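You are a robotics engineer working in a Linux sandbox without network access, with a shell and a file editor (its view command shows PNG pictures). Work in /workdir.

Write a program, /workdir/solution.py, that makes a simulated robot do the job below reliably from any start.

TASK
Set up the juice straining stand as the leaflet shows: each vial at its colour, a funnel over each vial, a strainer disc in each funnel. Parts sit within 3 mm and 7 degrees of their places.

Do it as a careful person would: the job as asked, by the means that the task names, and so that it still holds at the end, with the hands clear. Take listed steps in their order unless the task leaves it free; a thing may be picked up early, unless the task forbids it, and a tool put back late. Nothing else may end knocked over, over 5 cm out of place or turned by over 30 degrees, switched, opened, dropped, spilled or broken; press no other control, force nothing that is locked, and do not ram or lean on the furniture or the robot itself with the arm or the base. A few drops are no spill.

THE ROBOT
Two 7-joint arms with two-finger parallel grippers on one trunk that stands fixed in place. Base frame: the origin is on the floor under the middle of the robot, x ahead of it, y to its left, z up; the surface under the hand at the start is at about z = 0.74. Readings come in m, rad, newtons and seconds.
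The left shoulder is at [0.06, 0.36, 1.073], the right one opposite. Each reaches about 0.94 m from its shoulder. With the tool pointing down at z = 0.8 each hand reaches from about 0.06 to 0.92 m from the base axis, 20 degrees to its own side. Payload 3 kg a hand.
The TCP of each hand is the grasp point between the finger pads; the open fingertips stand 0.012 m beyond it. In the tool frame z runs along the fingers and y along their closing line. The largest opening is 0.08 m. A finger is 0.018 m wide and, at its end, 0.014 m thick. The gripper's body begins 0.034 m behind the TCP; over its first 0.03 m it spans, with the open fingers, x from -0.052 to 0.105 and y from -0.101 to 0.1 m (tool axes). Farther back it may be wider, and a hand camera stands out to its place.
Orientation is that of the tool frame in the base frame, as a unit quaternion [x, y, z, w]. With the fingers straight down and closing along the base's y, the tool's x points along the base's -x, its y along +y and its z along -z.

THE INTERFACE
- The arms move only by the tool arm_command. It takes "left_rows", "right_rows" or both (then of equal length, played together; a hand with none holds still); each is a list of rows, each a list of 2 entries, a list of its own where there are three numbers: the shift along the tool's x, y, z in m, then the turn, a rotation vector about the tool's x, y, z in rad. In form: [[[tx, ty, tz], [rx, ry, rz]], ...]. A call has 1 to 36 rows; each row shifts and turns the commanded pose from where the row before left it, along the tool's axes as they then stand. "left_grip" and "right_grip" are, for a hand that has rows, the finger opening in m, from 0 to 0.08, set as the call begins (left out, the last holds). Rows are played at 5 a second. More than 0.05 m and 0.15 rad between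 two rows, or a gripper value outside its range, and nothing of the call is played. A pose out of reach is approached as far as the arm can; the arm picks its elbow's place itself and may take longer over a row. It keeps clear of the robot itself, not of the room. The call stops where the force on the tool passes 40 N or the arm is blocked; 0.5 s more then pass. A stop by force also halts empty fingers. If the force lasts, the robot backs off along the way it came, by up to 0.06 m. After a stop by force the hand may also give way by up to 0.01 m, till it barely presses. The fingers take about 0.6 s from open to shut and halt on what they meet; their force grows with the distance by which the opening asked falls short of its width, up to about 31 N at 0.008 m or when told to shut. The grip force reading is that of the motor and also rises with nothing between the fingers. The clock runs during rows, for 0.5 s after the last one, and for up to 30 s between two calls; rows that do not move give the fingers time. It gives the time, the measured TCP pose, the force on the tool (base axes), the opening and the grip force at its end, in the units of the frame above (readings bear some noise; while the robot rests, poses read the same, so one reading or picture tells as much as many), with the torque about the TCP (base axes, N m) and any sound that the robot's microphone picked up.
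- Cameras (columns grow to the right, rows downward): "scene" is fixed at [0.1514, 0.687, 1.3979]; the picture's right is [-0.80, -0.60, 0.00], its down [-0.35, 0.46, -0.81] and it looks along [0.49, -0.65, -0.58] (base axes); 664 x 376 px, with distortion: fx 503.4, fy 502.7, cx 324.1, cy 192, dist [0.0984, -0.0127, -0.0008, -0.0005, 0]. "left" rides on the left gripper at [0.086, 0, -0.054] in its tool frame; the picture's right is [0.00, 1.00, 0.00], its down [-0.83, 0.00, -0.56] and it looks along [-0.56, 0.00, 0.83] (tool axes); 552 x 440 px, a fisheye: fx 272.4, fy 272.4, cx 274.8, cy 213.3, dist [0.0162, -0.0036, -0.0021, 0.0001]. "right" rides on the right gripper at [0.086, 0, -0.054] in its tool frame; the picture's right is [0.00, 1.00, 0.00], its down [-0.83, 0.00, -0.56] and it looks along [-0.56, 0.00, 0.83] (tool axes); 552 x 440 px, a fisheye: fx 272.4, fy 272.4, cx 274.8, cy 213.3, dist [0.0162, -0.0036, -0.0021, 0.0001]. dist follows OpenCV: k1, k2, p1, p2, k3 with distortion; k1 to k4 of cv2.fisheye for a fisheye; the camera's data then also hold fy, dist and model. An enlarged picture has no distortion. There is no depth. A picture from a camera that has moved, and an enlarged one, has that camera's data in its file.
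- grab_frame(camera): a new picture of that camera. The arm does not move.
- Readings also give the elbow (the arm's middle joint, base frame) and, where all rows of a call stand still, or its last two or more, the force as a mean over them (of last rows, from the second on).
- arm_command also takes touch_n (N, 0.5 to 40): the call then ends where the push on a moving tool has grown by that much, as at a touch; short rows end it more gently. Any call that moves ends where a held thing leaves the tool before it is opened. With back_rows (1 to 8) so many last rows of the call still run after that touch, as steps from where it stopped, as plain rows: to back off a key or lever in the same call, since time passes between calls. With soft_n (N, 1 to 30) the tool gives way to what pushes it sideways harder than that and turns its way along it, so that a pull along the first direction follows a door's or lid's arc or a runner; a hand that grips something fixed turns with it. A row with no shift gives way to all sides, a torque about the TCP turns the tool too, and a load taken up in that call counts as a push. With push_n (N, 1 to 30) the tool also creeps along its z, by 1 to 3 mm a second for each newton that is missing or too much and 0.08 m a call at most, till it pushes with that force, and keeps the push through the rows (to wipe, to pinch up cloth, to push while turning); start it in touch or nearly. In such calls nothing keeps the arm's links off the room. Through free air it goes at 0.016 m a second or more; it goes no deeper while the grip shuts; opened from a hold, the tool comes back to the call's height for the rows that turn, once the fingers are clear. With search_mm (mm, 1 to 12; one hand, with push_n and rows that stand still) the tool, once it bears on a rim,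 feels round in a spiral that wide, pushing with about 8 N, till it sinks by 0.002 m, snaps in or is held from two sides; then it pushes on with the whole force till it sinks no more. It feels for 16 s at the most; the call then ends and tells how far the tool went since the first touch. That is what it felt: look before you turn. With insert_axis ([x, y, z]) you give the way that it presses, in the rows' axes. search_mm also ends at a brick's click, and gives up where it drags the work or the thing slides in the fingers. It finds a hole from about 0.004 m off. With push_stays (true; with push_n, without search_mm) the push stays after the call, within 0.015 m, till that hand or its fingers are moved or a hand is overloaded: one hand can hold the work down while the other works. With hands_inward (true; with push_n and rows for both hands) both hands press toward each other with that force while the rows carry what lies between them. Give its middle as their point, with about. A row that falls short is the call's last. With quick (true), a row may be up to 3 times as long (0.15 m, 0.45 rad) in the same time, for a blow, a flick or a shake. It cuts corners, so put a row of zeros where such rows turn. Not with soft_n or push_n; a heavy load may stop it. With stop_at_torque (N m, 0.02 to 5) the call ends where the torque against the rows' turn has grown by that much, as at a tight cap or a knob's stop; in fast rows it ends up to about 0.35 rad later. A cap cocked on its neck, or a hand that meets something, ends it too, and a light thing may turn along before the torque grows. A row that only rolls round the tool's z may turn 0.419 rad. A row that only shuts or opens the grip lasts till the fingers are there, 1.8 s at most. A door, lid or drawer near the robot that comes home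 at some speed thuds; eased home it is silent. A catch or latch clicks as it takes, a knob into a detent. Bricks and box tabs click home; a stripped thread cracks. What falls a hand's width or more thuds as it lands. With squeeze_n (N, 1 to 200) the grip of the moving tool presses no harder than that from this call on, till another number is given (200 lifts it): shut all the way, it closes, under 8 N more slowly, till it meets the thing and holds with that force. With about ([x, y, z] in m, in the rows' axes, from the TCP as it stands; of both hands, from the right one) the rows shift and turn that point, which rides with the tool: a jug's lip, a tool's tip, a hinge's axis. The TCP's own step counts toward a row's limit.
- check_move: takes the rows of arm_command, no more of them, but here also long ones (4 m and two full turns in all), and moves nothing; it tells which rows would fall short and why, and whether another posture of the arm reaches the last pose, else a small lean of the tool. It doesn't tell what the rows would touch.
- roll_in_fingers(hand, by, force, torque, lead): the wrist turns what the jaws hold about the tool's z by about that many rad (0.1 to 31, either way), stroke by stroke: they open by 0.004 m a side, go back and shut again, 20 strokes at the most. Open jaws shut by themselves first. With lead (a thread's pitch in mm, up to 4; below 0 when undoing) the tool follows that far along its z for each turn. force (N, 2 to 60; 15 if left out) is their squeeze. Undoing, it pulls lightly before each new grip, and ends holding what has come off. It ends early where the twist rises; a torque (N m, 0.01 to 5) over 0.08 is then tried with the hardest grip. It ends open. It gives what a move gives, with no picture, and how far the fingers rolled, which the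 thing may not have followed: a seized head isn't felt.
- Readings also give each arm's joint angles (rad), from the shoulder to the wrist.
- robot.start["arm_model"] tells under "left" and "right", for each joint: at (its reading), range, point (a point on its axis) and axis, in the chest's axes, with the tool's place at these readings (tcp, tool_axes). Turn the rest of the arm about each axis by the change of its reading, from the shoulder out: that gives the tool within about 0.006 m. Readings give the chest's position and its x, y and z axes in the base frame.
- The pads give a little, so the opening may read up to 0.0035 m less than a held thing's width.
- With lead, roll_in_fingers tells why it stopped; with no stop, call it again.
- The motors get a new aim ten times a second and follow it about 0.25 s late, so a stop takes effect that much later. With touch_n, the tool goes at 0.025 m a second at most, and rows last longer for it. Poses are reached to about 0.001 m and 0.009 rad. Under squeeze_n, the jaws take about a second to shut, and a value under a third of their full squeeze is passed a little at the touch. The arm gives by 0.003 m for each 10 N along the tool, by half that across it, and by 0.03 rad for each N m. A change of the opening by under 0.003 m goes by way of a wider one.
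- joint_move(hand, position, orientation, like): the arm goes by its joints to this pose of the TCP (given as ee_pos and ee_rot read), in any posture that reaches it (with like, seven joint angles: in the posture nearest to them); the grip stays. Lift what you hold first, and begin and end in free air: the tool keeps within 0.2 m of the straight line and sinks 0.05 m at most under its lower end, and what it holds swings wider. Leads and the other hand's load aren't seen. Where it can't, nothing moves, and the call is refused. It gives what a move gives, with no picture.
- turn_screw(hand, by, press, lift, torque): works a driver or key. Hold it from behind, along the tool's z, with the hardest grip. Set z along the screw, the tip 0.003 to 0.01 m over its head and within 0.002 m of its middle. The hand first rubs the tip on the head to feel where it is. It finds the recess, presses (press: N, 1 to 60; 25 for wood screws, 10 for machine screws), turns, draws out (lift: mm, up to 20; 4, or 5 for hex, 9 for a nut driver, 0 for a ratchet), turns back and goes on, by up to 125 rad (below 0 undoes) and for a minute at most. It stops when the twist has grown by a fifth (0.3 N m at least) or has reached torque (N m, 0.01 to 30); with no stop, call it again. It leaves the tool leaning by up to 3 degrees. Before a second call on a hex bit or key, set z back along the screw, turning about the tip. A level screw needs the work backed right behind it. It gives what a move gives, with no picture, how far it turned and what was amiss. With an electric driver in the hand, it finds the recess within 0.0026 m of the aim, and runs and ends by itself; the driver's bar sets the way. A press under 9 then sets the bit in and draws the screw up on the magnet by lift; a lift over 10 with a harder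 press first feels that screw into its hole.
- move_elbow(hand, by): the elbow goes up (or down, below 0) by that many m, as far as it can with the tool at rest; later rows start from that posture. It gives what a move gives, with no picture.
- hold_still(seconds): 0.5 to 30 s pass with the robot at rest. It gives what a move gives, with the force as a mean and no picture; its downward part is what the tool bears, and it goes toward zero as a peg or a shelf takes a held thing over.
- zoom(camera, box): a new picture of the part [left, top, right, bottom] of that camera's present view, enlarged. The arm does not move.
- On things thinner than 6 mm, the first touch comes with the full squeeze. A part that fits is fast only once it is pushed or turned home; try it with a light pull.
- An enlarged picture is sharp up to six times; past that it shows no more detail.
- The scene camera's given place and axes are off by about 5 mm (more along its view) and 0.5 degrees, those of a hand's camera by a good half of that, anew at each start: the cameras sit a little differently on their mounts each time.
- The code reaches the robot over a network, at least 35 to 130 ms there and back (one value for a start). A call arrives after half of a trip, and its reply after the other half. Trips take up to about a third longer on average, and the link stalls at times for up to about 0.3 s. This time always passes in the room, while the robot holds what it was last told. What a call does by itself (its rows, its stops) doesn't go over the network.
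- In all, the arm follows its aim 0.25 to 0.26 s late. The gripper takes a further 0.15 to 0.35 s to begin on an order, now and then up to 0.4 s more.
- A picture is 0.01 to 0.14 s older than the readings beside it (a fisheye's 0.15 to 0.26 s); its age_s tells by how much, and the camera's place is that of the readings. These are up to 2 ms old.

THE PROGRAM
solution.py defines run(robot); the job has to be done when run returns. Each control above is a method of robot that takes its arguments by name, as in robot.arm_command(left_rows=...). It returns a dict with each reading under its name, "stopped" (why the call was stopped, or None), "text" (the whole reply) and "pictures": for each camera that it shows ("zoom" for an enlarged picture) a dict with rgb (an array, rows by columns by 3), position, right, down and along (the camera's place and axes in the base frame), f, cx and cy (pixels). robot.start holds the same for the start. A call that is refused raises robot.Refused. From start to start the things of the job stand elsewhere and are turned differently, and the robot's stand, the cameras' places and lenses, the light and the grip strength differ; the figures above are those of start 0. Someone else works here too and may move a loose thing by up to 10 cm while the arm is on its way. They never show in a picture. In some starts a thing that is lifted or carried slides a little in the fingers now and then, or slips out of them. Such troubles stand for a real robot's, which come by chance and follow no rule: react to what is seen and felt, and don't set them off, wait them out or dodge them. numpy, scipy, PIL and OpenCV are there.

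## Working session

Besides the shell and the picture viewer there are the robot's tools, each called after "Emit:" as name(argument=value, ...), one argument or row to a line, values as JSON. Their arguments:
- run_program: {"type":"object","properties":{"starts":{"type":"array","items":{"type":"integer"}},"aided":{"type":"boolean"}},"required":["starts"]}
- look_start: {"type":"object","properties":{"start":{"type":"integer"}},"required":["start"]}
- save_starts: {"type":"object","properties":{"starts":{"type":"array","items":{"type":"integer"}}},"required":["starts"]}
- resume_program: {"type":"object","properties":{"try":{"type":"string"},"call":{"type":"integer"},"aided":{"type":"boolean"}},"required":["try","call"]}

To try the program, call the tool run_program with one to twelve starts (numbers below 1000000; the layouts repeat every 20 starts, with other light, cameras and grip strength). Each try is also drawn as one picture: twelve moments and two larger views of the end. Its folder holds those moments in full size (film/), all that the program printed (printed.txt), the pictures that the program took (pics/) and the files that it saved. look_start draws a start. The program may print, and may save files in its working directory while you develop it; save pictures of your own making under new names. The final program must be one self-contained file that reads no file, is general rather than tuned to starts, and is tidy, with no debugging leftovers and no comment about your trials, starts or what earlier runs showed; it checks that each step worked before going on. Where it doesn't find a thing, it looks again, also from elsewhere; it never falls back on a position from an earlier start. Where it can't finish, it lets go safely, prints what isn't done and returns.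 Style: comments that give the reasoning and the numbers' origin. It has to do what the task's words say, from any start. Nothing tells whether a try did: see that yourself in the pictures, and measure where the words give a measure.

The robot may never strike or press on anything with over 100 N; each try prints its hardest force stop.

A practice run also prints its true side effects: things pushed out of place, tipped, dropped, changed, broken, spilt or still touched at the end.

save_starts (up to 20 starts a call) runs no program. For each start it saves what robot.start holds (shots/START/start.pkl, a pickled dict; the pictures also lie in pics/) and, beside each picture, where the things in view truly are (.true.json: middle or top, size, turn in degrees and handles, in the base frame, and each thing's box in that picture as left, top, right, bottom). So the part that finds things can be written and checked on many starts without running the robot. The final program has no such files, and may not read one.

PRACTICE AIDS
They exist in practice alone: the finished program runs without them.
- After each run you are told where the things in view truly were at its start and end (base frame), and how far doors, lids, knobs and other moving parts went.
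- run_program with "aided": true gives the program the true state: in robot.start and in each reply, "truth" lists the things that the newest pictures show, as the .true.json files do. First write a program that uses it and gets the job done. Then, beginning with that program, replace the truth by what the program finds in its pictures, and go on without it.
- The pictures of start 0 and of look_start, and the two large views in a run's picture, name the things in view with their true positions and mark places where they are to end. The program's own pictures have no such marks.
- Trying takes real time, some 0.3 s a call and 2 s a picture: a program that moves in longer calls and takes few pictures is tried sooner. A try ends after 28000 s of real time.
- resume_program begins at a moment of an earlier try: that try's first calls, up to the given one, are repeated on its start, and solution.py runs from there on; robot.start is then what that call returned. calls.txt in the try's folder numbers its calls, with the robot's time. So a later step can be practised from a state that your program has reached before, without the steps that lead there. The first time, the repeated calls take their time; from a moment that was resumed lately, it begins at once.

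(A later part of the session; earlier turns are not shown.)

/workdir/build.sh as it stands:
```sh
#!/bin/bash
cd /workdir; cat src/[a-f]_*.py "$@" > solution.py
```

Emit:
run_program(
  starts=[201,204,206,207,209,210,211,212,214,215,216,218],
)

```text
start 201: the program ran to its end; ended at 885 s after 516 calls; force stops 0; side effects: none; picture: runs/027_start201/film.png
truly, at the start (base frame, m): pillar middle [0.359, 0.229, 0.786], turned -104.0 degrees; pillar middle [0.263, 0.326, 0.786], turned -76.0 degrees; bridge bar middle [0.268, -0.011, 0.746], turned -95.0 degrees; red vial middle [0.412, 0.353, 0.771], turned 89.0 degrees; filter funnel middle [0.41, -0.264, 0.778], turned -90.0 degrees; strainer disc middle [0.352, -0.231, 0.762], turned -120.0 degrees; yellow vial middle [0.47, 0.25, 0.771], turned -77.0 degrees; filter funnel middle [0.41, -0.32, 0.778], turned -90.0 degrees; strainer disc middle [0.306, -0.309, 0.762], turned -77.0 degrees; green vial middle [0.465, 0.41, 0.771], turned 145.0 degrees; filter funnel middle [0.392, -0.427, 0.768], turned 117.0 degrees; strainer disc middle [0.327, -0.394, 0.762], turned -97.0 degrees; blue vial middle [0.424, 0.282, 0.771], turned 93.0 degrees; filter funnel middle [0.597, -0.335, 0.768], turned 9.0 degrees; strainer disc middle [0.246, -0.308, 0.762], turned -75.0 degrees; purple vial middle [0.553, 0.27, 0.771], turned 105.0 degrees
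truly, at the end (base frame, m): pillar middle [0.408, 0.159, 0.794], turned -104.0 degrees; pillar middle [0.409, -0.158, 0.794], turned 0.0 degrees; bridge bar middle [0.408, 0.0, 0.83], turned -90.0 degrees; red vial middle [0.409, 0.112, 0.779], turned 92.0 degrees; filter funnel middle [0.409, 0.055, 0.836], turned -90.0 degrees; strainer disc middle [0.409, 0.112, 0.862], turned -120.0 degrees; yellow vial middle [0.41, 0.056, 0.779], turned -77.0 degrees; filter funnel middle [0.409, -0.001, 0.836], turned -91.0 degrees; strainer disc middle [0.41, -0.002, 0.862], turned -77.0 degrees; green vial middle [0.409, 0.0, 0.779], turned 147.0 degrees; filter funnel middle [0.408, -0.112, 0.836], turned 116.0 degrees; strainer disc middle [0.41, -0.056, 0.862], turned -70.0 degrees; blue vial middle [0.41, -0.056, 0.779], turned 94.0 degrees; filter funnel middle [0.409, -0.057, 0.836], turned 8.0 degrees; strainer disc middle [0.409, 0.055, 0.862], turned -75.0 degrees; purple vial middle [0.409, -0.112, 0.779], turned 104.0 degrees
75 identify vial [0.424 0.282 0.772] lean 1 hd -42 -> vial [0.425 0.283 0.771] lean 1 hd 116 0.75 [12, 13, 14] 6s
100 identify vial [0.412 0.354 0.772] lean 1 hd 88 -> vial [0.412 0.353 0.773] lean 1 hd -60 0.61 [15, 16, 17] 2s
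743 aside disc [ 0.328 -0.394  0.762] lean 0 hd 15 -> disc [ 0.477 -0.48   0.763] lean 0 hd -177 True
799 aside disc [ 0.27  -0.398  0.762] lean 0 hd -0 -> disc [ 0.407 -0.48   0.763] lean 0 hd 180 True
836 inspect 105 107 b(-0.8 -0.0) f(-1.6 0.4) f(-0.3 -0.3) f(0.2 -0.8) f(-0.8 -0.7) f(-0.9 -0.3) d(-1.7 -1.0) d(0.2 -0.7) d(0.5 -1.2) d(-2.3 -0.0) d(-0.6 -0.2)
878 inspect 111 113 b(-0.6 -0.1) f(-0.6 -0.1) f(-0.4 -0.3) f(0.2 -0.8) f(0.0 -0.4) f(-0.6 -0.3) d(-0.3 0.5) d(0.1 -0.7) d(0.5 -1.2) d(0.2 0.3) d(-0.4 -0.2)
885 The stand is set up.
885 end real 1016

start 204: the program ran to its end; ended at 891 s after 500 calls; force stops 0; side effects: none; picture: runs/027_start204/film.png
truly, at the start (base frame, m): pillar middle [0.496, 0.279, 0.786], turned -63.0 degrees; pillar middle [0.542, 0.282, 0.786], turned -67.0 degrees; bridge bar middle [0.472, 0.071, 0.746], turned -93.0 degrees; red vial middle [0.54, 0.351, 0.771], turned 169.0 degrees; filter funnel middle [0.61, -0.214, 0.778], turned -90.0 degrees; strainer disc middle [0.505, -0.159, 0.762], turned -137.0 degrees; yellow vial middle [0.748, 0.205, 0.771], turned 70.0 degrees; filter funnel middle [0.61, -0.27, 0.778], turned -90.0 degrees; strainer disc middle [0.538, -0.287, 0.762], turned 62.0 degrees; green vial middle [0.673, 0.445, 0.771], turned -166.0 degrees; filter funnel middle [0.608, -0.378, 0.768], turned 132.0 degrees; strainer disc middle [0.482, -0.374, 0.762], turned -41.0 degrees; blue vial middle [0.611, 0.299, 0.771], turned -93.0 degrees; filter funnel middle [0.67, -0.242, 0.778], turned -90.0 degrees; strainer disc middle [0.504, -0.228, 0.762], turned -82.0 degrees; purple vial middle [0.71, 0.317, 0.771], turned 78.0 degrees
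truly, at the end (base frame, m): pillar middle [0.609, 0.208, 0.794], turned -63.0 degrees; pillar middle [0.608, -0.108, 0.794], turned -81.0 degrees; bridge bar middle [0.609, 0.05, 0.83], turned -90.0 degrees; red vial middle [0.608, 0.162, 0.779], turned 173.0 degrees; filter funnel middle [0.609, 0.105, 0.836], turned -89.0 degrees; strainer disc middle [0.61, 0.163, 0.862], turned -136.0 degrees; yellow vial middle [0.609, 0.107, 0.779], turned 68.0 degrees; filter funnel middle [0.608, -0.007, 0.836], turned -92.0 degrees; strainer disc middle [0.608, -0.007, 0.862], turned 62.0 degrees; green vial middle [0.608, 0.05, 0.779], turned -166.0 degrees; filter funnel middle [0.61, -0.063, 0.836], turned 131.0 degrees; strainer disc middle [0.609, 0.105, 0.862], turned -42.0 degrees; blue vial middle [0.608, -0.006, 0.779], turned -108.0 degrees; filter funnel middle [0.61, 0.049, 0.836], turned -89.0 degrees; strainer disc middle [0.609, 0.05, 0.862], turned -79.0 degrees; purple vial middle [0.608, -0.062, 0.779], turned 78.0 degrees
76 identify funnel [ 0.766 -0.345  0.761] lean 88 hd -39 -> funnel [ 0.767 -0.345  0.761] lean 90 hd -39 0.67 [12, 13, 14] 2s
232 Taking stock: the fingers do not hold the vial.
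393 Taking stock: the right hand did not arrive: stopped in row 7 (right hand): the held thing left the tool; the commanded pose is now the measured one.
435 identify funnel [ 0.799 -0.346  0.761] lean 90 hd -2 -> funnel [ 0.799 -0.346  0.761] lean 90 hd -2 0.64 [58, 59, 60] 1s
474 aside funnel [ 0.799 -0.346  0.761] lean 90 hd -2 -> funnel [ 0.751 -0.427  0.758] lean 58 hd -26 True
852 inspect 106 108 b(-0.4 -0.3) f(-1.4 -0.8) f(-0.5 -1.0) f(0.4 -0.5) f(-0.7 -1.1) f(0.5 -0.7) d(-1.8 -1.0) d(-0.4 -1.2) d(-0.3 -0.1) d(-1.7 -0.4) d(0.5 -1.0)
885 inspect 110 112 b(-0.3 -0.3) f(-0.4 0.5) f(-0.5 -0.8) f(0.3 -0.3) f(-0.8 -1.0) f(0.4 -0.8) d(-0.1 1.2) d(-0.5 -0.8) d(-0.2 0.1) d(-1.7 -0.4) d(0.6 -1.4)
891 The stand is set up.
891 end real 993

start 206: the program ran to its end; ended at 810 s after 461 calls; force stops 0; side effects: none; picture: runs/027_start206/film.png
truly, at the start (base frame, m): pillar middle [0.439, 0.295, 0.786], turned -92.0 degrees; pillar middle [0.441, 0.38, 0.786], turned -102.0 degrees; bridge bar middle [0.436, 0.081, 0.746], turned -97.0 degrees; red vial middle [0.642, 0.252, 0.771], turned 0.0 degrees; filter funnel middle [0.56, -0.214, 0.778], turned -90.0 degrees; strainer disc middle [0.492, -0.182, 0.762], turned -43.0 degrees; yellow vial middle [0.569, 0.29, 0.771], turned -90.0 degrees; filter funnel middle [0.56, -0.27, 0.778], turned -90.0 degrees; strainer disc middle [0.503, -0.251, 0.762], turned -76.0 degrees; green vial middle [0.547, 0.357, 0.771], turned -56.0 degrees; filter funnel middle [0.575, -0.387, 0.768], turned 120.0 degrees; strainer disc middle [0.464, -0.308, 0.762], turned -91.0 degrees; blue vial middle [0.498, 0.293, 0.771], turned -131.0 degrees; filter funnel middle [0.726, -0.193, 0.768], turned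 -177.0 degrees; strainer disc middle [0.402, -0.135, 0.762], turned 86.0 degrees; purple vial middle [0.639, 0.423, 0.771], turned 40.0 degrees
truly, at the end (base frame, m): pillar middle [0.559, -0.108, 0.794], turned -92.0 degrees; pillar middle [0.559, 0.208, 0.794], turned -102.0 degrees; bridge bar middle [0.559, 0.049, 0.83], turned -90.0 degrees; red vial middle [0.559, 0.162, 0.779], turned -1.0 degrees; filter funnel middle [0.559, 0.105, 0.836], turned -89.0 degrees; strainer disc middle [0.559, 0.106, 0.862], turned -42.0 degrees; yellow vial middle [0.559, 0.107, 0.779], turned -90.0 degrees; filter funnel middle [0.559, -0.007, 0.836], turned -91.0 degrees; strainer disc middle [0.559, 0.049, 0.862], turned -75.0 degrees; green vial middle [0.558, 0.051, 0.779], turned -56.0 degrees; filter funnel middle [0.559, -0.063, 0.836], turned 123.0 degrees; strainer disc middle [0.56, -0.007, 0.862], turned -91.0 degrees; blue vial middle [0.558, -0.005, 0.779], turned -147.0 degrees; filter funnel middle [0.558, 0.05, 0.836], turned -176.0 degrees; strainer disc middle [0.559, 0.161, 0.862], turned 86.0 degrees; purple vial middle [0.558, -0.062, 0.779], turned 40.0 degrees
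124 identify funnel [ 0.659 -0.333  0.759] lean 60 hd 16 -> funnel [ 0.659 -0.332  0.759] lean 60 hd 15 0.71 [16, 17, 18] 3s
425 Taking stock: a funnel is not where it was.
802 inspect 104 106 b(-0.3 -0.4) f(-0.7 -0.4) f(-0.3 -0.6) f(-0.9 0.0) f(-0.7 -0.8) f(-0.4 -0.3) d(-0.9 -0.0) d(-0.5 0.6) d(-0.7 -0.0) d(0.2 -0.3) d(-0.0 -0.2)
810 The stand is set up.
810 end real 1011

start 207: the program ran to its end; ended at 849 s after 508 calls; force stops 0; side effects: none; picture: runs/027_start207/film.png
truly, at the start (base frame, m): pillar middle [0.537, 0.395, 0.786], turned -111.0 degrees; pillar middle [0.47, 0.351, 0.786], turned -70.0 degrees; bridge bar middle [0.501, 0.107, 0.746], turned -88.0 degrees; red vial middle [0.722, 0.506, 0.771], turned 168.0 degrees; filter funnel middle [0.61, -0.164, 0.778], turned -90.0 degrees; strainer disc middle [0.521, -0.143, 0.762], turned -93.0 degrees; yellow vial middle [0.672, 0.327, 0.771], turned -82.0 degrees; filter funnel middle [0.61, -0.22, 0.778], turned -90.0 degrees; strainer disc middle [0.537, -0.252, 0.762], turned -109.0 degrees; green vial middle [0.506, 0.447, 0.771], turned 81.0 degrees; filter funnel middle [0.61, -0.276, 0.778], turned -90.0 degrees; strainer disc middle [0.497, -0.393, 0.762], turned -144.0 degrees; blue vial middle [0.586, 0.371, 0.771], turned 128.0 degrees; filter funnel middle [0.67, -0.192, 0.778], turned -90.0 degrees; strainer disc middle [0.451, -0.226, 0.762], turned 125.0 degrees; purple vial middle [0.668, 0.468, 0.771], turned -46.0 degrees
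truly, at the end (base frame, m): pillar middle [0.609, 0.257, 0.794], turned -111.0 degrees; pillar middle [0.609, -0.059, 0.794], turned -70.0 degrees; bridge bar middle [0.61, 0.099, 0.83], turned -90.0 degrees; red vial middle [0.608, 0.212, 0.779], turned 168.0 degrees; filter funnel middle [0.609, 0.211, 0.836], turned -91.0 degrees; strainer disc middle [0.61, 0.211, 0.862], turned -91.0 degrees; yellow vial middle [0.608, 0.156, 0.779], turned -83.0 degrees; filter funnel middle [0.609, 0.043, 0.836], turned -90.0 degrees; strainer disc middle [0.61, 0.043, 0.862], turned -108.0 degrees; green vial middle [0.608, 0.101, 0.779], turned 82.0 degrees; filter funnel middle [0.61, 0.155, 0.836], turned -88.0 degrees; strainer disc middle [0.61, 0.155, 0.862], turned -141.0 degrees; blue vial middle [0.608, 0.045, 0.779], turned 127.0 degrees; filter funnel middle [0.61, 0.098, 0.836], turned -91.0 degrees; strainer disc middle [0.61, 0.099, 0.862], turned 130.0 degrees; purple vial middle [0.608, -0.011, 0.779], turned -75.0 degrees
77 identify disc [ 0.497 -0.392  0.765] lean 3 hd 84 -> disc [ 0.498 -0.393  0.764] lean 0 hd -87 0.63 [12, 13, 14] 2s
111 aside bar [0.501 0.106 0.752] lean 0 hd -90 -> bar [0.456 0.015 0.752] lean 0 hd 83 True
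774 inspect 100 102 b(0.3 -1.3) f(-0.6 -0.0) f(-0.6 -1.0) f(0.7 -1.1) f(0.2 -0.3) f(-0.3 -0.1) d(-1.7 1.1) d(-2.0 0.1) d(-0.1 -0.1) d(0.1 0.2) d(-2.3 1.3)
843 inspect 108 110 b(0.1 -1.1) f(-0.1 -0.2) f(0.8 -0.2) f(0.9 -1.4) f(0.4 -0.8) f(0.4 -0.4) d(0.3 -0.7) d(0.6 -0.5) d(0.4 -0.4) d(0.5 -0.4) d(1.1 -0.0)
848 The stand is set up.
848 end real 976

start 209: the program ran to its end; ended at 788 s after 477 calls; force stops 0; side effects: none; picture: runs/027_start209/film.png
truly, at the start (base frame, m): pillar middle [0.484, 0.305, 0.786], turned -102.0 degrees; pillar middle [0.526, 0.41, 0.786], turned -121.0 degrees; bridge bar middle [0.473, 0.071, 0.746], turned -84.0 degrees; red vial middle [0.626, 0.286, 0.771], turned -97.0 degrees; filter funnel middle [0.61, -0.214, 0.778], turned -90.0 degrees; strainer disc middle [0.518, -0.181, 0.762], turned -89.0 degrees; yellow vial middle [0.728, 0.184, 0.771], turned 115.0 degrees; filter funnel middle [0.61, -0.27, 0.778], turned -90.0 degrees; strainer disc middle [0.549, -0.257, 0.762], turned -99.0 degrees; green vial middle [0.456, 0.415, 0.771], turned -40.0 degrees; filter funnel middle [0.621, -0.42, 0.768], turned -105.0 degrees; strainer disc middle [0.51, -0.404, 0.762], turned 146.0 degrees; blue vial middle [0.56, 0.293, 0.771], turned 14.0 degrees; filter funnel middle [0.67, -0.242, 0.778], turned -90.0 degrees; strainer disc middle [0.464, -0.189, 0.762], turned 81.0 degrees; purple vial middle [0.691, 0.449, 0.771], turned -174.0 degrees
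truly, at the end (base frame, m): pillar middle [0.609, -0.108, 0.794], turned -102.0 degrees; pillar middle [0.608, 0.208, 0.794], turned -122.0 degrees; bridge bar middle [0.609, 0.05, 0.83], turned -90.0 degrees; red vial middle [0.608, 0.162, 0.779], turned -96.0 degrees; filter funnel middle [0.609, 0.106, 0.836], turned -91.0 degrees; strainer disc middle [0.61, -0.062, 0.862], turned -90.0 degrees; yellow vial middle [0.609, 0.105, 0.779], turned 115.0 degrees; filter funnel middle [0.609, -0.062, 0.836], turned -90.0 degrees; strainer disc middle [0.61, 0.05, 0.862], turned -99.0 degrees; green vial middle [0.609, 0.049, 0.779], turned -40.0 degrees; filter funnel middle [0.609, 0.05, 0.836], turned -104.0 degrees; strainer disc middle [0.609, -0.005, 0.862], turned 146.0 degrees; blue vial middle [0.608, -0.007, 0.779], turned 13.0 degrees; filter funnel middle [0.609, -0.006, 0.836], turned -89.0 degrees; strainer disc middle [0.61, 0.106, 0.862], turned 80.0 degrees; purple vial middle [0.608, -0.063, 0.779], turned -174.0 degrees
74 identify funnel [ 0.713 -0.355  0.759] lean 59 hd -58 -> funnel [ 0.713 -0.355  0.758] lean 59 hd -60 0.73 [12, 13, 14] 18s
551 Taking stock: a disc is not where it was.
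738 inspect 100 102 b(-0.7 -0.5) f(-0.6 -0.9) f(-1.6 -1.1) f(-0.8 0.8) f(-0.8 0.4) f(-0.5 -0.1) d(-0.5 -0.9) d(-1.8 -1.9) d(-1.3 2.1) d(-1.2 1.2) d(-0.5 0.3)
780 inspect 106 108 b(-0.7 -0.3) f(-0.8 -0.7) f(-0.3 -0.1) f(-0.3 0.8) f(-0.8 0.7) f(-0.5 0.1) d(-1.1 -0.9) d(-0.3 0.2) d(0.3 0.9) d(-1.0 1.4) d(-0.3 0.5)
788 The stand is set up.
788 end real 958

start 210: the program ran to its end; ended at 923 s after 546 calls; force stops 0; side effects: none; picture: runs/027_start210/film.png
truly, at the start (base frame, m): pillar middle [0.612, 0.395, 0.786], turned -116.0 degrees; pillar middle [0.656, 0.35, 0.786], turned -76.0 degrees; bridge bar middle [0.54, 0.113, 0.746], turned -90.0 degrees; red vial middle [0.521, 0.468, 0.771], turned -151.0 degrees; filter funnel middle [0.66, -0.164, 0.778], turned -90.0 degrees; strainer disc middle [0.579, -0.142, 0.762], turned 160.0 degrees; yellow vial middle [0.736, 0.315, 0.771], turned 105.0 degrees; filter funnel middle [0.66, -0.22, 0.778], turned -90.0 degrees; strainer disc middle [0.555, -0.236, 0.762], turned -60.0 degrees; green vial middle [0.576, 0.455, 0.771], turned 43.0 degrees; filter funnel middle [0.66, -0.276, 0.778], turned -90.0 degrees; strainer disc middle [0.663, -0.402, 0.762], turned -140.0 degrees; blue vial middle [0.586, 0.322, 0.771], turned -157.0 degrees; filter funnel middle [0.851, -0.094, 0.768], turned 133.0 degrees; strainer disc middle [0.492, -0.236, 0.762], turned 22.0 degrees; purple vial middle [0.66, 0.466, 0.771], turned -135.0 degrees
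truly, at the end (base frame, m): pillar middle [0.659, -0.058, 0.794], turned -116.0 degrees; pillar middle [0.659, 0.258, 0.794], turned -75.0 degrees; bridge bar middle [0.659, 0.099, 0.83], turned -90.0 degrees; red vial middle [0.66, 0.211, 0.779], turned -137.0 degrees; filter funnel middle [0.659, 0.211, 0.836], turned -105.0 degrees; strainer disc middle [0.66, 0.212, 0.862], turned 160.0 degrees; yellow vial middle [0.658, 0.157, 0.779], turned 105.0 degrees; filter funnel middle [0.66, 0.099, 0.836], turned -90.0 degrees; strainer disc middle [0.661, 0.099, 0.862], turned -60.0 degrees; green vial middle [0.659, 0.099, 0.779], turned 42.0 degrees; filter funnel middle [0.66, 0.155, 0.836], turned -69.0 degrees; strainer disc middle [0.659, -0.012, 0.862], turned -140.0 degrees; blue vial middle [0.659, 0.044, 0.779], turned -156.0 degrees; filter funnel middle [0.659, -0.013, 0.836], turned 163.0 degrees; strainer disc middle [0.659, 0.044, 0.862], turned 13.0 degrees; purple vial middle [0.658, -0.013, 0.779], turned -129.0 degrees
86 aside bar [0.539 0.113 0.752] lean 0 hd 93 -> bar [0.52  0.25  0.752] lean 0 hd 80 True
161 Taking stock: the left hand did not arrive: stopped in row 20 (left hand): the held thing left the tool; the commanded pose is now the measured one.
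214 identify vial [0.666 0.233 0.79 ] lean 180 hd -5 -> vial [0.665 0.233 0.79 ] lean 179 hd 27 0.68 [28, 29, 30] 3s
214 flipped vial [0.665 0.233 0.79 ] lean 1 hd -153
507 Taking stock: the right hand did not arrive: stopped in row 8 (right hand): the held thing left the tool; the commanded pose is now the measured one.
797 Taking stock: a disc is not where it was.
888 inspect 112 114 b(-0.3 -0.6) f(0.2 -0.1) f(0.4 -0.6) f(0.2 -0.5) f(0.6 -1.2) f(0.1 -0.4) d(0.7 0.4) d(-1.0 -1.0) d(1.0 -0.6) d(1.1 -1.7) d(-0.2 0.1)
916 inspect 116 118 b(0.0 -0.7) f(0.2 -0.1) f(0.6 -0.6) f(0.5 -0.7) f(0.6 -0.5) f(0.6 -0.4) d(0.8 0.4) d(-1.1 -1.1) d(1.1 -0.5) d(-0.1 0.7) d(-0.0 0.4)
923 The stand is set up.
923 end real 1066

start 211: the program ran to its end; ended at 1073 s after 596 calls; force stops 0; side effects: none; picture: runs/027_start211/film.png
truly, at the start (base frame, m): pillar middle [0.649, 0.261, 0.786], turned -93.0 degrees; pillar middle [0.485, 0.315, 0.786], turned -92.0 degrees; bridge bar middle [0.511, 0.079, 0.746], turned -91.0 degrees; red vial middle [0.611, 0.326, 0.771], turned 11.0 degrees; filter funnel middle [0.66, -0.214, 0.778], turned -90.0 degrees; strainer disc middle [0.566, -0.192, 0.762], turned 150.0 degrees; yellow vial middle [0.759, 0.252, 0.771], turned -25.0 degrees; filter funnel middle [0.66, -0.27, 0.778], turned -90.0 degrees; strainer disc middle [0.6, -0.275, 0.762], turned 31.0 degrees; green vial middle [0.563, 0.402, 0.771], turned -21.0 degrees; filter funnel middle [0.629, -0.402, 0.768], turned 54.0 degrees; strainer disc middle [0.552, -0.4, 0.762], turned 178.0 degrees; blue vial middle [0.689, 0.36, 0.771], turned 72.0 degrees; filter funnel middle [0.821, -0.273, 0.768], turned 20.0 degrees; strainer disc middle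 [0.533, -0.129, 0.762], turned 174.0 degrees; purple vial middle [0.648, 0.416, 0.771], turned 120.0 degrees
truly, at the end (base frame, m): pillar middle [0.659, 0.208, 0.794], turned -94.0 degrees; pillar middle [0.659, -0.108, 0.794], turned -92.0 degrees; bridge bar middle [0.659, 0.049, 0.83], turned -90.0 degrees; red vial middle [0.658, 0.161, 0.779], turned 11.0 degrees; filter funnel middle [0.659, 0.104, 0.836], turned -83.0 degrees; strainer disc middle [0.66, 0.05, 0.862], turned 151.0 degrees; yellow vial middle [0.658, 0.105, 0.779], turned -27.0 degrees; filter funnel middle [0.659, 0.049, 0.836], turned -90.0 degrees; strainer disc middle [0.659, -0.006, 0.862], turned 31.0 degrees; green vial middle [0.658, 0.05, 0.779], turned -21.0 degrees; filter funnel middle [0.659, -0.006, 0.836], turned 55.0 degrees; strainer disc middle [0.658, 0.104, 0.862], turned 170.0 degrees; blue vial middle [0.658, -0.007, 0.779], turned 57.0 degrees; filter funnel middle [0.658, -0.064, 0.836], turned 18.0 degrees; strainer disc middle [0.66, 0.161, 0.862], turned 174.0 degrees; purple vial middle [0.658, -0.063, 0.779], turned 120.0 degrees
76 identify funnel [ 0.717 -0.414  0.762] lean 88 hd -92 -> funnel [ 0.716 -0.413  0.763] lean 91 hd -91 0.68 [12, 13, 14] 3s
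412 Taking stock: the funnel did not stay in its place.
451 Taking stock: a funnel is not where it was.
636 identify funnel [ 0.819 -0.424  0.759] lean 57 hd -49 -> funnel [ 0.818 -0.424  0.759] lean 60 hd -48 0.67 [76, 77, 78] 1s
1014 inspect 121 123 b(0.4 -0.7) f(0.6 -0.4) f(-0.4 -1.2) f(-0.2 -1.0) f(-0.4 -0.5) f(-0.5 -1.6) d(0.3 -0.2) d(-1.0 -1.0) d(-1.5 -0.6) d(-1.8 0.4) d(-1.0 -1.0)
1039 inspect 125 127 b(0.2 -0.4) f(0.4 -0.3) f(-0.7 -1.0) f(-0.6 -0.6) f(-0.4 0.6) f(-0.7 -1.1) d(-0.3 -0.1) d(-1.3 -0.8) d(-1.8 -0.3) d(-0.9 0.5) d(-1.0 -0.7)
1065 inspect 129 131 b(0.5 -0.5) f(0.7 -0.2) f(-0.4 -1.0) f(0.2 -0.2) f(-0.0 0.3) f(-0.4 -1.4) d(0.2 -0.1) d(-1.0 -0.9) d(0.7 0.5) d(-0.5 0.6) d(-0.7 -0.9)
1072 The stand is set up.
1072 end real 1141

start 212: the program ran to its end; ended at 771 s after 459 calls; force stops 0; side effects: none; picture: runs/027_start212/film.png
truly, at the start (base frame, m): pillar middle [0.516, 0.292, 0.786], turned -77.0 degrees; pillar middle [0.444, 0.34, 0.786], turned -56.0 degrees; bridge bar middle [0.467, 0.045, 0.746], turned -95.0 degrees; red vial middle [0.6, 0.377, 0.771], turned 24.0 degrees; filter funnel middle [0.61, -0.214, 0.778], turned -90.0 degrees; strainer disc middle [0.555, -0.195, 0.762], turned -96.0 degrees; yellow vial middle [0.724, 0.223, 0.771], turned 8.0 degrees; filter funnel middle [0.61, -0.27, 0.778], turned -90.0 degrees; strainer disc middle [0.552, -0.28, 0.762], turned -70.0 degrees; green vial middle [0.548, 0.48, 0.771], turned -17.0 degrees; filter funnel middle [0.61, -0.326, 0.778], turned -90.0 degrees; strainer disc middle [0.457, -0.349, 0.762], turned 50.0 degrees; blue vial middle [0.693, 0.27, 0.771], turned 177.0 degrees; filter funnel middle [0.801, -0.216, 0.768], turned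 -124.0 degrees; strainer disc middle [0.451, -0.213, 0.762], turned 112.0 degrees; purple vial middle [0.58, 0.31, 0.771], turned 142.0 degrees
truly, at the end (base frame, m): pillar middle [0.608, -0.107, 0.794], turned -76.0 degrees; pillar middle [0.608, 0.208, 0.794], turned -56.0 degrees; bridge bar middle [0.609, 0.05, 0.83], turned -90.0 degrees; red vial middle [0.61, 0.163, 0.779], turned 24.0 degrees; filter funnel middle [0.608, 0.106, 0.836], turned -93.0 degrees; strainer disc middle [0.609, -0.007, 0.862], turned -94.0 degrees; yellow vial middle [0.61, 0.105, 0.779], turned -6.0 degrees; filter funnel middle [0.609, 0.049, 0.836], turned -90.0 degrees; strainer disc middle [0.609, 0.106, 0.862], turned -71.0 degrees; green vial middle [0.609, 0.049, 0.779], turned -16.0 degrees; filter funnel middle [0.608, -0.006, 0.836], turned -90.0 degrees; strainer disc middle [0.609, -0.063, 0.862], turned 51.0 degrees; blue vial middle [0.609, -0.006, 0.779], turned 177.0 degrees; filter funnel middle [0.608, -0.063, 0.836], turned -124.0 degrees; strainer disc middle [0.608, 0.162, 0.862], turned 110.0 degrees; purple vial middle [0.61, -0.063, 0.779], turned 127.0 degrees
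75 identify vial [0.549 0.481 0.771] lean 1 hd 54 -> vial [0.548 0.48  0.771] lean 0 hd -9 0.70 [12, 13, 14] 2s
641 Taking stock: the fingers do not hold the disc.
762 inspect 100 102 b(-0.2 -0.4) f(-0.6 0.5) f(-1.0 -0.4) f(-0.3 -1.0) f(-0.6 -0.2) f(-0.8 -0.6) d(-1.4 0.4) d(-0.6 -0.1) d(-0.8 -1.2) d(-1.0 -1.0) d(-0.5 -0.3)
771 The stand is set up.
771 end real 873

start 214: the program ran to its end; ended at 875 s after 506 calls; force stops 0; side effects: none; picture: runs/027_start214/film.png
truly, at the start (base frame, m): pillar middle [0.399, 0.36, 0.786], turned -115.0 degrees; pillar middle [0.393, 0.451, 0.786], turned -117.0 degrees; bridge bar middle [0.364, 0.128, 0.746], turned -85.0 degrees; red vial middle [0.493, 0.388, 0.771], turned -6.0 degrees; filter funnel middle [0.51, -0.164, 0.778], turned -90.0 degrees; strainer disc middle [0.428, -0.124, 0.762], turned -85.0 degrees; yellow vial middle [0.614, 0.245, 0.771], turned 13.0 degrees; filter funnel middle [0.444, -0.289, 0.768], turned 33.0 degrees; strainer disc middle [0.416, -0.204, 0.762], turned -78.0 degrees; green vial middle [0.558, 0.45, 0.771], turned 13.0 degrees; filter funnel middle [0.416, -0.401, 0.768], turned 72.0 degrees; strainer disc middle [0.379, -0.316, 0.762], turned 86.0 degrees; blue vial middle [0.522, 0.334, 0.771], turned 153.0 degrees; filter funnel middle [0.57, -0.192, 0.778], turned -90.0 degrees; strainer disc middle [0.355, -0.186, 0.762], turned -5.0 degrees; purple vial middle [0.703, 0.375, 0.771], turned -158.0 degrees
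truly, at the end (base frame, m): pillar middle [0.509, -0.059, 0.794], turned -100.0 degrees; pillar middle [0.509, 0.257, 0.794], turned -117.0 degrees; bridge bar middle [0.509, 0.099, 0.83], turned -90.0 degrees; red vial middle [0.508, 0.211, 0.779], turned -6.0 degrees; filter funnel middle [0.508, 0.211, 0.836], turned -95.0 degrees; strainer disc middle [0.509, 0.21, 0.862], turned -84.0 degrees; yellow vial middle [0.508, 0.155, 0.779], turned 12.0 degrees; filter funnel middle [0.51, -0.014, 0.836], turned 45.0 degrees; strainer disc middle [0.509, 0.154, 0.862], turned -78.0 degrees; green vial middle [0.508, 0.099, 0.779], turned 13.0 degrees; filter funnel middle [0.508, 0.043, 0.836], turned 72.0 degrees; strainer disc middle [0.509, 0.043, 0.862], turned 87.0 degrees; blue vial middle [0.508, 0.043, 0.779], turned 152.0 degrees; filter funnel middle [0.508, 0.154, 0.836], turned -89.0 degrees; strainer disc middle [0.51, 0.101, 0.862], turned -5.0 degrees; purple vial middle [0.508, -0.013, 0.779], turned -157.0 degrees
713 Taking stock: the right hand did not arrive: stopped in row 13 (right hand): the held thing left the tool; the commanded pose is now the measured one.
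755 identify disc [ 0.409 -0.216  0.752] lean 106 hd -89 -> disc [ 0.409 -0.215  0.751] lean 105 hd -89 0.58 [93, 94, 95] 1s
786 aside disc [ 0.409 -0.215  0.752] lean 105 hd -89 -> disc [ 0.359 -0.124  0.762] lean 0 hd -22 True
839 inspect 103 105 b(-0.7 -0.8) f(-0.8 -0.8) f(-1.0 -1.3) f(-1.0 -1.2) f(-0.9 -1.0) f(1.2 -2.0) d(-0.9 -1.3) d(-1.0 -1.3) d(-2.2 -1.4) d(-0.9 -0.5) d(0.2 -0.9)
867 inspect 107 109 b(-0.4 -1.0) f(-0.7 -1.1) f(-0.8 -1.5) f(0.4 -0.1) f(-0.7 -1.3) f(1.3 -2.2) d(-0.4 -1.3) d(-0.7 -1.6) d(0.5 1.0) d(-0.7 -0.9) d(0.3 -1.2)
874 The stand is set up.
874 end real 1007

start 215: the program ran to its end; ended at 793 s after 476 calls; force stops 0; side effects: none; picture: runs/027_start215/film.png
truly, at the start (base frame, m): pillar middle [0.525, 0.338, 0.786], turned -89.0 degrees; pillar middle [0.674, 0.341, 0.786], turned -53.0 degrees; bridge bar middle [0.524, 0.08, 0.746], turned -92.0 degrees; red vial middle [0.648, 0.403, 0.771], turned 29.0 degrees; filter funnel middle [0.66, -0.164, 0.778], turned -90.0 degrees; strainer disc middle [0.59, -0.126, 0.762], turned -91.0 degrees; yellow vial middle [0.766, 0.188, 0.771], turned 100.0 degrees; filter funnel middle [0.66, -0.22, 0.778], turned -90.0 degrees; strainer disc middle [0.596, -0.202, 0.762], turned 67.0 degrees; green vial middle [0.647, 0.473, 0.771], turned -107.0 degrees; filter funnel middle [0.66, -0.276, 0.778], turned -90.0 degrees; strainer disc middle [0.652, -0.414, 0.762], turned -145.0 degrees; blue vial middle [0.523, 0.287, 0.771], turned 103.0 degrees; filter funnel middle [0.72, -0.192, 0.778], turned -90.0 degrees; strainer disc middle [0.527, -0.183, 0.762], turned -103.0 degrees; purple vial middle [0.893, 0.251, 0.771], turned 69.0 degrees
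truly, at the end (base frame, m): pillar middle [0.659, 0.258, 0.794], turned -89.0 degrees; pillar middle [0.659, -0.058, 0.794], turned -55.0 degrees; bridge bar middle [0.658, 0.1, 0.83], turned -90.0 degrees; red vial middle [0.659, 0.211, 0.779], turned 29.0 degrees; filter funnel middle [0.659, 0.212, 0.836], turned -90.0 degrees; strainer disc middle [0.659, 0.212, 0.862], turned -100.0 degrees; yellow vial middle [0.658, 0.155, 0.779], turned 100.0 degrees; filter funnel middle [0.658, 0.044, 0.836], turned -91.0 degrees; strainer disc middle [0.658, 0.043, 0.862], turned 70.0 degrees; green vial middle [0.659, 0.101, 0.779], turned -105.0 degrees; filter funnel middle [0.659, 0.155, 0.836], turned -91.0 degrees; strainer disc middle [0.66, -0.013, 0.862], turned -142.0 degrees; blue vial middle [0.658, 0.043, 0.779], turned 103.0 degrees; filter funnel middle [0.659, 0.1, 0.836], turned -91.0 degrees; strainer disc middle [0.66, 0.156, 0.862], turned -103.0 degrees; purple vial middle [0.658, -0.011, 0.779], turned 24.0 degrees
551 Taking stock: a disc is not where it was.
760 inspect 97 99 b(-1.0 1.0) f(0.3 0.6) f(0.1 0.2) f(-0.2 0.2) f(-1.3 0.7) f(-0.5 1.6) d(-0.8 0.6) d(0.5 0.4) d(-0.8 0.7) d(-1.3 0.1) d(-2.0 2.6)
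786 inspect 101 103 b(-0.8 0.8) f(0.4 0.4) f(0.1 -0.0) f(-0.1 0.1) f(-1.1 0.6) f(-0.2 -0.0) d(-1.0 0.4) d(0.4 0.3) d(-0.7 0.5) d(-1.3 0.1) d(0.1 -0.2)
793 The stand is set up.
793 end real 918

start 216: the program ran to its end; ended at 1205 s after 663 calls; force stops 0; side effects: none; picture: runs/027_start216/film.png
truly, at the start (base frame, m): pillar middle [0.518, 0.311, 0.786], turned -126.0 degrees; pillar middle [0.485, 0.368, 0.786], turned -91.0 degrees; bridge bar middle [0.458, 0.057, 0.746], turned -90.0 degrees; red vial middle [0.663, 0.362, 0.771], turned 168.0 degrees; filter funnel middle [0.61, -0.164, 0.778], turned -90.0 degrees; strainer disc middle [0.556, -0.114, 0.762], turned -86.0 degrees; yellow vial middle [0.709, 0.252, 0.771], turned 52.0 degrees; filter funnel middle [0.61, -0.22, 0.778], turned -90.0 degrees; strainer disc middle [0.505, -0.226, 0.762], turned -55.0 degrees; green vial middle [0.663, 0.48, 0.771], turned -101.0 degrees; filter funnel middle [0.65, -0.375, 0.761], turned 179.0 degrees; strainer disc middle [0.561, -0.322, 0.762], turned 134.0 degrees; blue vial middle [0.585, 0.397, 0.771], turned -164.0 degrees; filter funnel middle [0.759, -0.163, 0.768], turned -76.0 degrees; strainer disc middle [0.471, -0.169, 0.762], turned -95.0 degrees; purple vial middle [0.798, 0.392, 0.771], turned 114.0 degrees
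truly, at the end (base frame, m): pillar middle [0.608, -0.058, 0.794], turned -126.0 degrees; pillar middle [0.609, 0.258, 0.794], turned -91.0 degrees; bridge bar middle [0.609, 0.099, 0.83], turned -90.0 degrees; red vial middle [0.608, 0.212, 0.779], turned 169.0 degrees; filter funnel middle [0.609, 0.155, 0.836], turned -91.0 degrees; strainer disc middle [0.61, 0.211, 0.862], turned -86.0 degrees; yellow vial middle [0.608, 0.157, 0.779], turned 36.0 degrees; filter funnel middle [0.608, 0.044, 0.836], turned -91.0 degrees; strainer disc middle [0.61, 0.1, 0.862], turned -55.0 degrees; green vial middle [0.609, 0.101, 0.779], turned -100.0 degrees; filter funnel middle [0.609, 0.212, 0.836], turned 16.0 degrees; strainer disc middle [0.608, 0.044, 0.862], turned 134.0 degrees; blue vial middle [0.608, 0.044, 0.779], turned -165.0 degrees; filter funnel middle [0.609, 0.099, 0.836], turned -76.0 degrees; strainer disc middle [0.61, -0.013, 0.862], turned -175.0 degrees; purple vial middle [0.608, -0.011, 0.779], turned 99.0 degrees
74 identify funnel [ 0.651 -0.375  0.762] lean 88 hd -92 -> funnel [ 0.651 -0.375  0.762] lean 91 hd -91 0.63 [12, 13, 14] 2s
402 aside funnel [ 0.651 -0.375  0.761] lean 91 hd -91 -> funnel [ 0.678 -0.387  0.758] lean 60 hd -3 True
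615 Taking stock: the left hand did not arrive: stopped in row 17 (left hand): the held thing left the tool; the commanded pose is now the measured one.
662 identify disc [0.545 0.021 0.752] lean 106 hd 66 -> disc [0.544 0.021 0.751] lean 105 hd 66 0.59 [84, 85, 86] 3s
662 aside disc [0.544 0.021 0.752] lean 105 hd 66 -> disc [0.544 0.021 0.752] lean 105 hd 66 False
698 aside disc [0.544 0.021 0.752] lean 105 hd 66 -> disc [0.544 0.021 0.752] lean 105 hd 66 False
738 aside disc [0.544 0.021 0.752] lean 105 hd 66 -> disc [0.544 0.021 0.752] lean 105 hd 66 False
771 aside disc [0.544 0.021 0.752] lean 105 hd 66 -> disc [0.544 0.021 0.752] lean 105 hd 66 False
804 aside disc [0.544 0.021 0.752] lean 105 hd 66 -> disc [0.544 0.021 0.752] lean 105 hd 66 False
873 identify disc [ 0.526 -0.007  0.752] lean 106 hd 106 -> disc [ 0.526 -0.007  0.751] lean 106 hd 107 0.57 [107, 108, 109] 2s
873 push disc [0.544 0.02  0.752] lean 106 hd 66 True
873 aside disc [ 0.526 -0.007  0.752] lean 106 hd 107 -> disc [ 0.526 -0.007  0.752] lean 106 hd 107 False
937 identify disc [ 0.533 -0.033  0.752] lean 106 hd 105 -> disc [ 0.533 -0.033  0.751] lean 106 hd 105 0.59 [114, 115, 116] 2s
937 push disc [ 0.525 -0.006  0.752] lean 105 hd 106 True
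937 aside disc [ 0.533 -0.033  0.752] lean 106 hd 105 -> disc [ 0.533 -0.033  0.752] lean 106 hd 105 False
1006 identify disc [ 0.549 -0.099  0.752] lean 106 hd 104 -> disc [ 0.549 -0.099  0.751] lean 105 hd 105 0.58 [121, 122, 123] 2s
1006 push disc [ 0.532 -0.032  0.752] lean 105 hd 105 True
1062 aside disc [ 0.549 -0.099  0.752] lean 105 hd 105 -> disc [ 0.47  -0.11   0.752] lean 105 hd -60 True
1088 aside disc [ 0.47  -0.11   0.752] lean 105 hd -60 -> disc [ 0.46  -0.123  0.762] lean 0 hd 12 True
1133 inspect 134 136 b(-0.5 -0.3) f(-0.8 0.8) f(-1.2 -0.6) f(-0.0 -0.4) f(-1.0 -0.1) f(0.6 -1.4) d(-0.7 2.1) d(-2.4 -0.1) d(0.2 0.4) d(-1.2 0.6) d(0.4 -2.0)
1200 inspect 142 144 b(-0.1 -0.6) f(-0.3 0.6) f(-0.1 -0.8) f(0.2 -0.6) f(-0.8 -0.3) f(0.8 -1.6) d(0.4 -0.2) d(0.3 -0.1) d(0.6 0.3) d(-0.9 0.3) d(1.2 -1.1)
1205 The stand is set up.
1205 end real 1252

start 218: the program ran to its end; ended at 1126 s after 608 calls; force stops 0; side effects: none; picture: runs/027_start218/film.png
truly, at the start (base frame, m): pillar middle [0.454, 0.313, 0.786], turned -103.0 degrees; pillar middle [0.492, 0.367, 0.786], turned -78.0 degrees; bridge bar middle [0.517, 0.061, 0.746], turned -92.0 degrees; red vial middle [0.453, 0.252, 0.771], turned 22.0 degrees; filter funnel middle [0.61, -0.214, 0.778], turned -90.0 degrees; strainer disc middle [0.496, -0.192, 0.762], turned -114.0 degrees; yellow vial middle [0.749, 0.238, 0.771], turned 94.0 degrees; filter funnel middle [0.61, -0.27, 0.778], turned -90.0 degrees; strainer disc middle [0.505, -0.261, 0.762], turned -76.0 degrees; green vial middle [0.501, 0.476, 0.771], turned 1.0 degrees; filter funnel middle [0.564, -0.401, 0.768], turned 144.0 degrees; strainer disc middle [0.53, -0.321, 0.762], turned -92.0 degrees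; blue vial middle [0.539, 0.349, 0.771], turned 56.0 degrees; filter funnel middle [0.67, -0.242, 0.778], turned -90.0 degrees; strainer disc middle [0.428, -0.024, 0.762], turned 133.0 degrees; purple vial middle [0.683, 0.425, 0.771], turned 15.0 degrees
truly, at the end (base frame, m): pillar middle [0.609, -0.109, 0.794], turned -103.0 degrees; pillar middle [0.609, 0.207, 0.794], turned -79.0 degrees; bridge bar middle [0.61, 0.048, 0.83], turned -90.0 degrees; red vial middle [0.61, 0.163, 0.779], turned 21.0 degrees; filter funnel middle [0.609, 0.104, 0.836], turned -89.0 degrees; strainer disc middle [0.609, 0.049, 0.862], turned -114.0 degrees; yellow vial middle [0.61, 0.105, 0.779], turned 40.0 degrees; filter funnel middle [0.609, -0.064, 0.836], turned -92.0 degrees; strainer disc middle [0.61, -0.008, 0.862], turned -76.0 degrees; green vial middle [0.609, 0.05, 0.779], turned -5.0 degrees; filter funnel middle [0.609, 0.16, 0.836], turned 146.0 degrees; strainer disc middle [0.609, -0.063, 0.862], turned -92.0 degrees; blue vial middle [0.608, -0.006, 0.779], turned 55.0 degrees; filter funnel middle [0.609, -0.007, 0.836], turned -90.0 degrees; strainer disc middle [0.609, 0.16, 0.862], turned 133.0 degrees; purple vial middle [0.61, -0.062, 0.779], turned 16.0 degrees
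39 aside bar [0.517 0.061 0.752] lean 0 hd 95 -> bar [0.517 0.061 0.752] lean 0 hd 95 False
110 Taking stock: the left hand did not arrive: stopped in row 8 (left hand): the held thing left the tool; the commanded pose is now the measured one.
156 identify vial [0.768 0.284 0.753] lean 90 hd 71 -> vial [0.768 0.284 0.753] lean 90 hd -109 0.86 [20, 21, 22] 1s
156 flipped vial [0.768 0.284 0.754] lean 90 hd 71
191 Taking stock: there is no free way for the vial.
204 Taking stock: there is no free way for the vial.
258 identify vial [0.753 0.288 0.753] lean 90 hd 89 -> vial [0.753 0.288 0.753] lean 90 hd 89 0.86 [29, 30, 31] 1s
562 aside bar [0.516 0.061 0.752] lean 0 hd 97 -> bar [0.516 0.061 0.752] lean 0 hd 97 False
612 push bar [0.516 0.061 0.752] lean 0 hd 97 True
674 Taking stock: a funnel is not where it was.
718 identify funnel [ 0.603 -0.466  0.759] lean 58 hd 121 -> funnel [ 0.602 -0.465  0.759] lean 58 hd 121 0.80 [81, 82, 83] 2s
1091 inspect 126 128 b(0.0 -1.3) f(-0.9 -0.9) f(-0.8 -1.8) f(-0.5 -1.1) f(0.1 -0.7) f(-0.4 -1.8) d(-0.9 -1.0) d(-1.4 -0.9) d(-2.3 -0.6) d(0.6 -0.9) d(-0.2 -0.3)
1118 inspect 130 132 b(0.1 -1.4) f(-0.6 -1.0) f(-0.6 -2.0) f(-0.0 -1.2) f(0.2 -0.9) f(-0.2 -2.0) d(-0.6 -1.1) d(-1.1 -1.2) d(-0.2 -0.5) d(0.7 -1.0) d(-0.2 -0.4)
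1126 The stand is set up.
1126 end real 1139
```

```bash
cd /workdir; ./build.sh; awk '$1>150 && $1<290' runs/027_start218/dbg.txt | cut -c1-190; echo; awk '$1>380 && $1<660' runs/027_start211/dbg.txt | cut -c1-170 | grep -v feel
```

```text
 156.3 identify vial [0.768 0.284 0.753] lean 90 hd 71 -> vial [0.768 0.284 0.753] lean 90 hd -109 0.86 [20, 21, 22] 1s
 156.3 flipped vial [0.768 0.284 0.754] lean 90 hd 71
 156.3 admit vial [0.768 0.284 0.754] lean 90 hd 71 True hue 44 
 156.3 found; lack [] base [0.6088 0.0496 0.761 ] rack True leaflet True real 227
 161.3 plan vial [0.768 0.284 0.754] lean 90 hd 71 left gap 12 71/38>-150/-52 to [0.609 0.106 0.748] draw (0.0 0.0 2.0) 4s
 174.4 refit vial [0.767 0.284 0.754] lean 90 hd 71 (-0.3 -0.0 -0.0) sc 0.30 sh 1.00 True [23] 
 178.1   feel 6 (0.1 0.2 1.7) 5mr F [-0.4, -0.5, 0.6] w 0.0399 
 191.1   held view 24 sc 0.84 slip (-2.3 0.4 2.2) [-0.1  3.4  0.1] w 0.0265
 191.1 Taking stock: there is no free way for the vial.
 204.4   held view 25 sc 0.91 slip (2.3 -0.5 -1.3) [-0.3 -5.4  0.4] w 0.0265
 204.4 Taking stock: there is no free way for the vial.
 208.9   feel 3 (-0.2 -0.1 8.6) 2mr F [-0.1, 0.9, 0.6] w 0.0265 the force on the tool changed by as much as 
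 237.1 admit vial [ 0.602 -0.059  0.779] lean 0 hd 84 False  
 237.1 suspects (True,) 2s views [26, 27, 28] 
 257.7 identify vial [0.753 0.288 0.753] lean 90 hd 89 -> vial [0.753 0.288 0.753] lean 90 hd 89 0.86 [29, 30, 31] 1s
 257.7 admit vial [0.753 0.288 0.754] lean 90 hd 89 True hue 44 
 257.7 found; lack [] base [0.6088 0.0496 0.761 ] rack True leaflet True real 332
 262.7 plan vial [0.753 0.288 0.754] lean 90 hd 89 left gap 12 -91/-30>-180/60 to [0.609 0.106 0.748] draw (0.0 0.0 2.0) 3s
 269.0 refit vial [0.753 0.288 0.754] lean 89 hd 89 (0.2 0.1 0.0) sc 0.13 sh 1.00 True [32] 
 272.9   feel 6 (-1.2 0.6 -1.5) 2mr F [-0.7, -0.5, 0.1] w 0.0397 
 282.0   held view 33 sc 0.85 slip (1.1 0.2 -0.7) [ 0.1 -2.7  0.3] w 0.0271
 284.1   feel 4 (-0.5 -0.4 0.0) 3mr F [-0.8, 0.6, -0.3] w 0.0271 
 289.3   feel 3 (-0.9 0.4 17.0) 3mr F [0.4, -0.1, -0.4] w 0.0271 the force on the tool changed by as much as 

 385.4 plan funnel [ 0.716 -0.413  0.761] lean 91 hd -91 right gap 12 -91/10>-90/-23 to [ 0.8   -0.407  0.743] draw (0.0 0.0 2.0) 11s
 391.6 refit funnel [ 0.717 -0.414  0.761] lean 89 hd -91 (0.4 -1.0 0.0) sc 0.18 sh 1.00 True [54] 
 401.6   held view 55 sc 0.69 slip (0.3 0.6 -0.9) [-0.   1.9  0.2] w 0.0416
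 412.1 refit funnel [ 0.8   -0.431  0.758] lean 58 hd -90 (0.0 0.0 0.0) sc 0.15 sh 1.00 False [56] 
 412.1 Taking stock: the funnel did not stay in its place.
 437.2 refit leaflet [0.863 0.05  0.743] lean 60 hd 170 (-0.1 2.2 0.0) sc 0.74 sh 0.20 True [57, 58, 59] 
 437.2 refit disc [ 0.566 -0.191  0.763] lean 0 hd -8 (-1.3 2.6 -0.0) sc 0.73 sh 1.00 True [57] 
 437.2 refit funnel [ 0.66  -0.271  0.778] lean 0 hd 7 (-1.6 1.5 0.0) sc 0.76 sh 1.00 True [57, 59] 
 437.2 admit funnel [ 0.657 -0.066  0.836] lean 0 hd 86 True  
 437.2 found; lack [] base [0.6592 0.0497 0.761 ] rack True leaflet True real 596
 444.0 plan funnel [ 0.657 -0.066  0.836] lean 0 hd 86 left gap 12 -30/-0>-30/-0 to [0.66  0.162 0.808] draw (0.0 0.0 0.0) 4s
 450.7 refit disc [ 0.567 -0.194  0.763] lean 0 hd -3 (0.9 -2.5 -0.0) sc 0.75 sh 1.00 True [60] 
 450.7 refit funnel [ 0.657 -0.066  0.836] lean 0 hd 86 (0.0 0.0 0.0) sc 0.07 sh 0.88 False [60] 
 450.7 Taking stock: a funnel is not where it was.
 467.0 refit leaflet [0.861 0.048 0.743] lean 59 hd 169 (-1.8 -2.2 0.0) sc 0.87 sh 0.28 True [61, 62, 63] 
 467.0 suspects (True,) 5s views [61, 62, 63] 
 467.0 suspects (False,) 8s views [61, 62, 63] 
 467.0 found; lack ['funnel'] base [0.6599 0.0497 0.761 ] rack True leaflet True real 628
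 509.3 suspects (True,) 8s views [61, 62, 63, 64, 65, 66, 67] 
 509.3 suspects (False,) 11s views [61, 62, 63, 64, 65, 66, 67] 
 509.3 found; lack ['funnel'] base [0.66   0.0494 0.761 ] rack True leaflet True real 671
 597.7 suspects (True,) 11s views [61, 62, 63, 64, 65, 66, 67, 68, 69, 70, 71, 72, 73, 74, 75] 
 635.5 identify funnel [ 0.819 -0.424  0.759] lean 57 hd -49 -> funnel [ 0.818 -0.424  0.759] lean 60 hd -48 0.67 [76, 77, 78] 1s
 635.5 admit funnel [ 0.818 -0.424  0.758] lean 60 hd -48 True  
 635.5 found; lack [] base [0.66   0.0495 0.761 ] rack True leaflet True real 764
 641.2 plan funnel [ 0.818 -0.424  0.758] lean 60 hd -48 right gap 12 132/0>165/60 to [0.66  0.162 0.808] draw (0.0 0.0 2.0) 4s
 646.2 refit funnel [ 0.818 -0.424  0.758] lean 58 hd -49 (-0.3 -0.1 0.0) sc 0.23 sh 1.00 True [79] 
```

```bash
cd /workdir; ./build.sh src/dev_on.py
```

```text
(no output)
```

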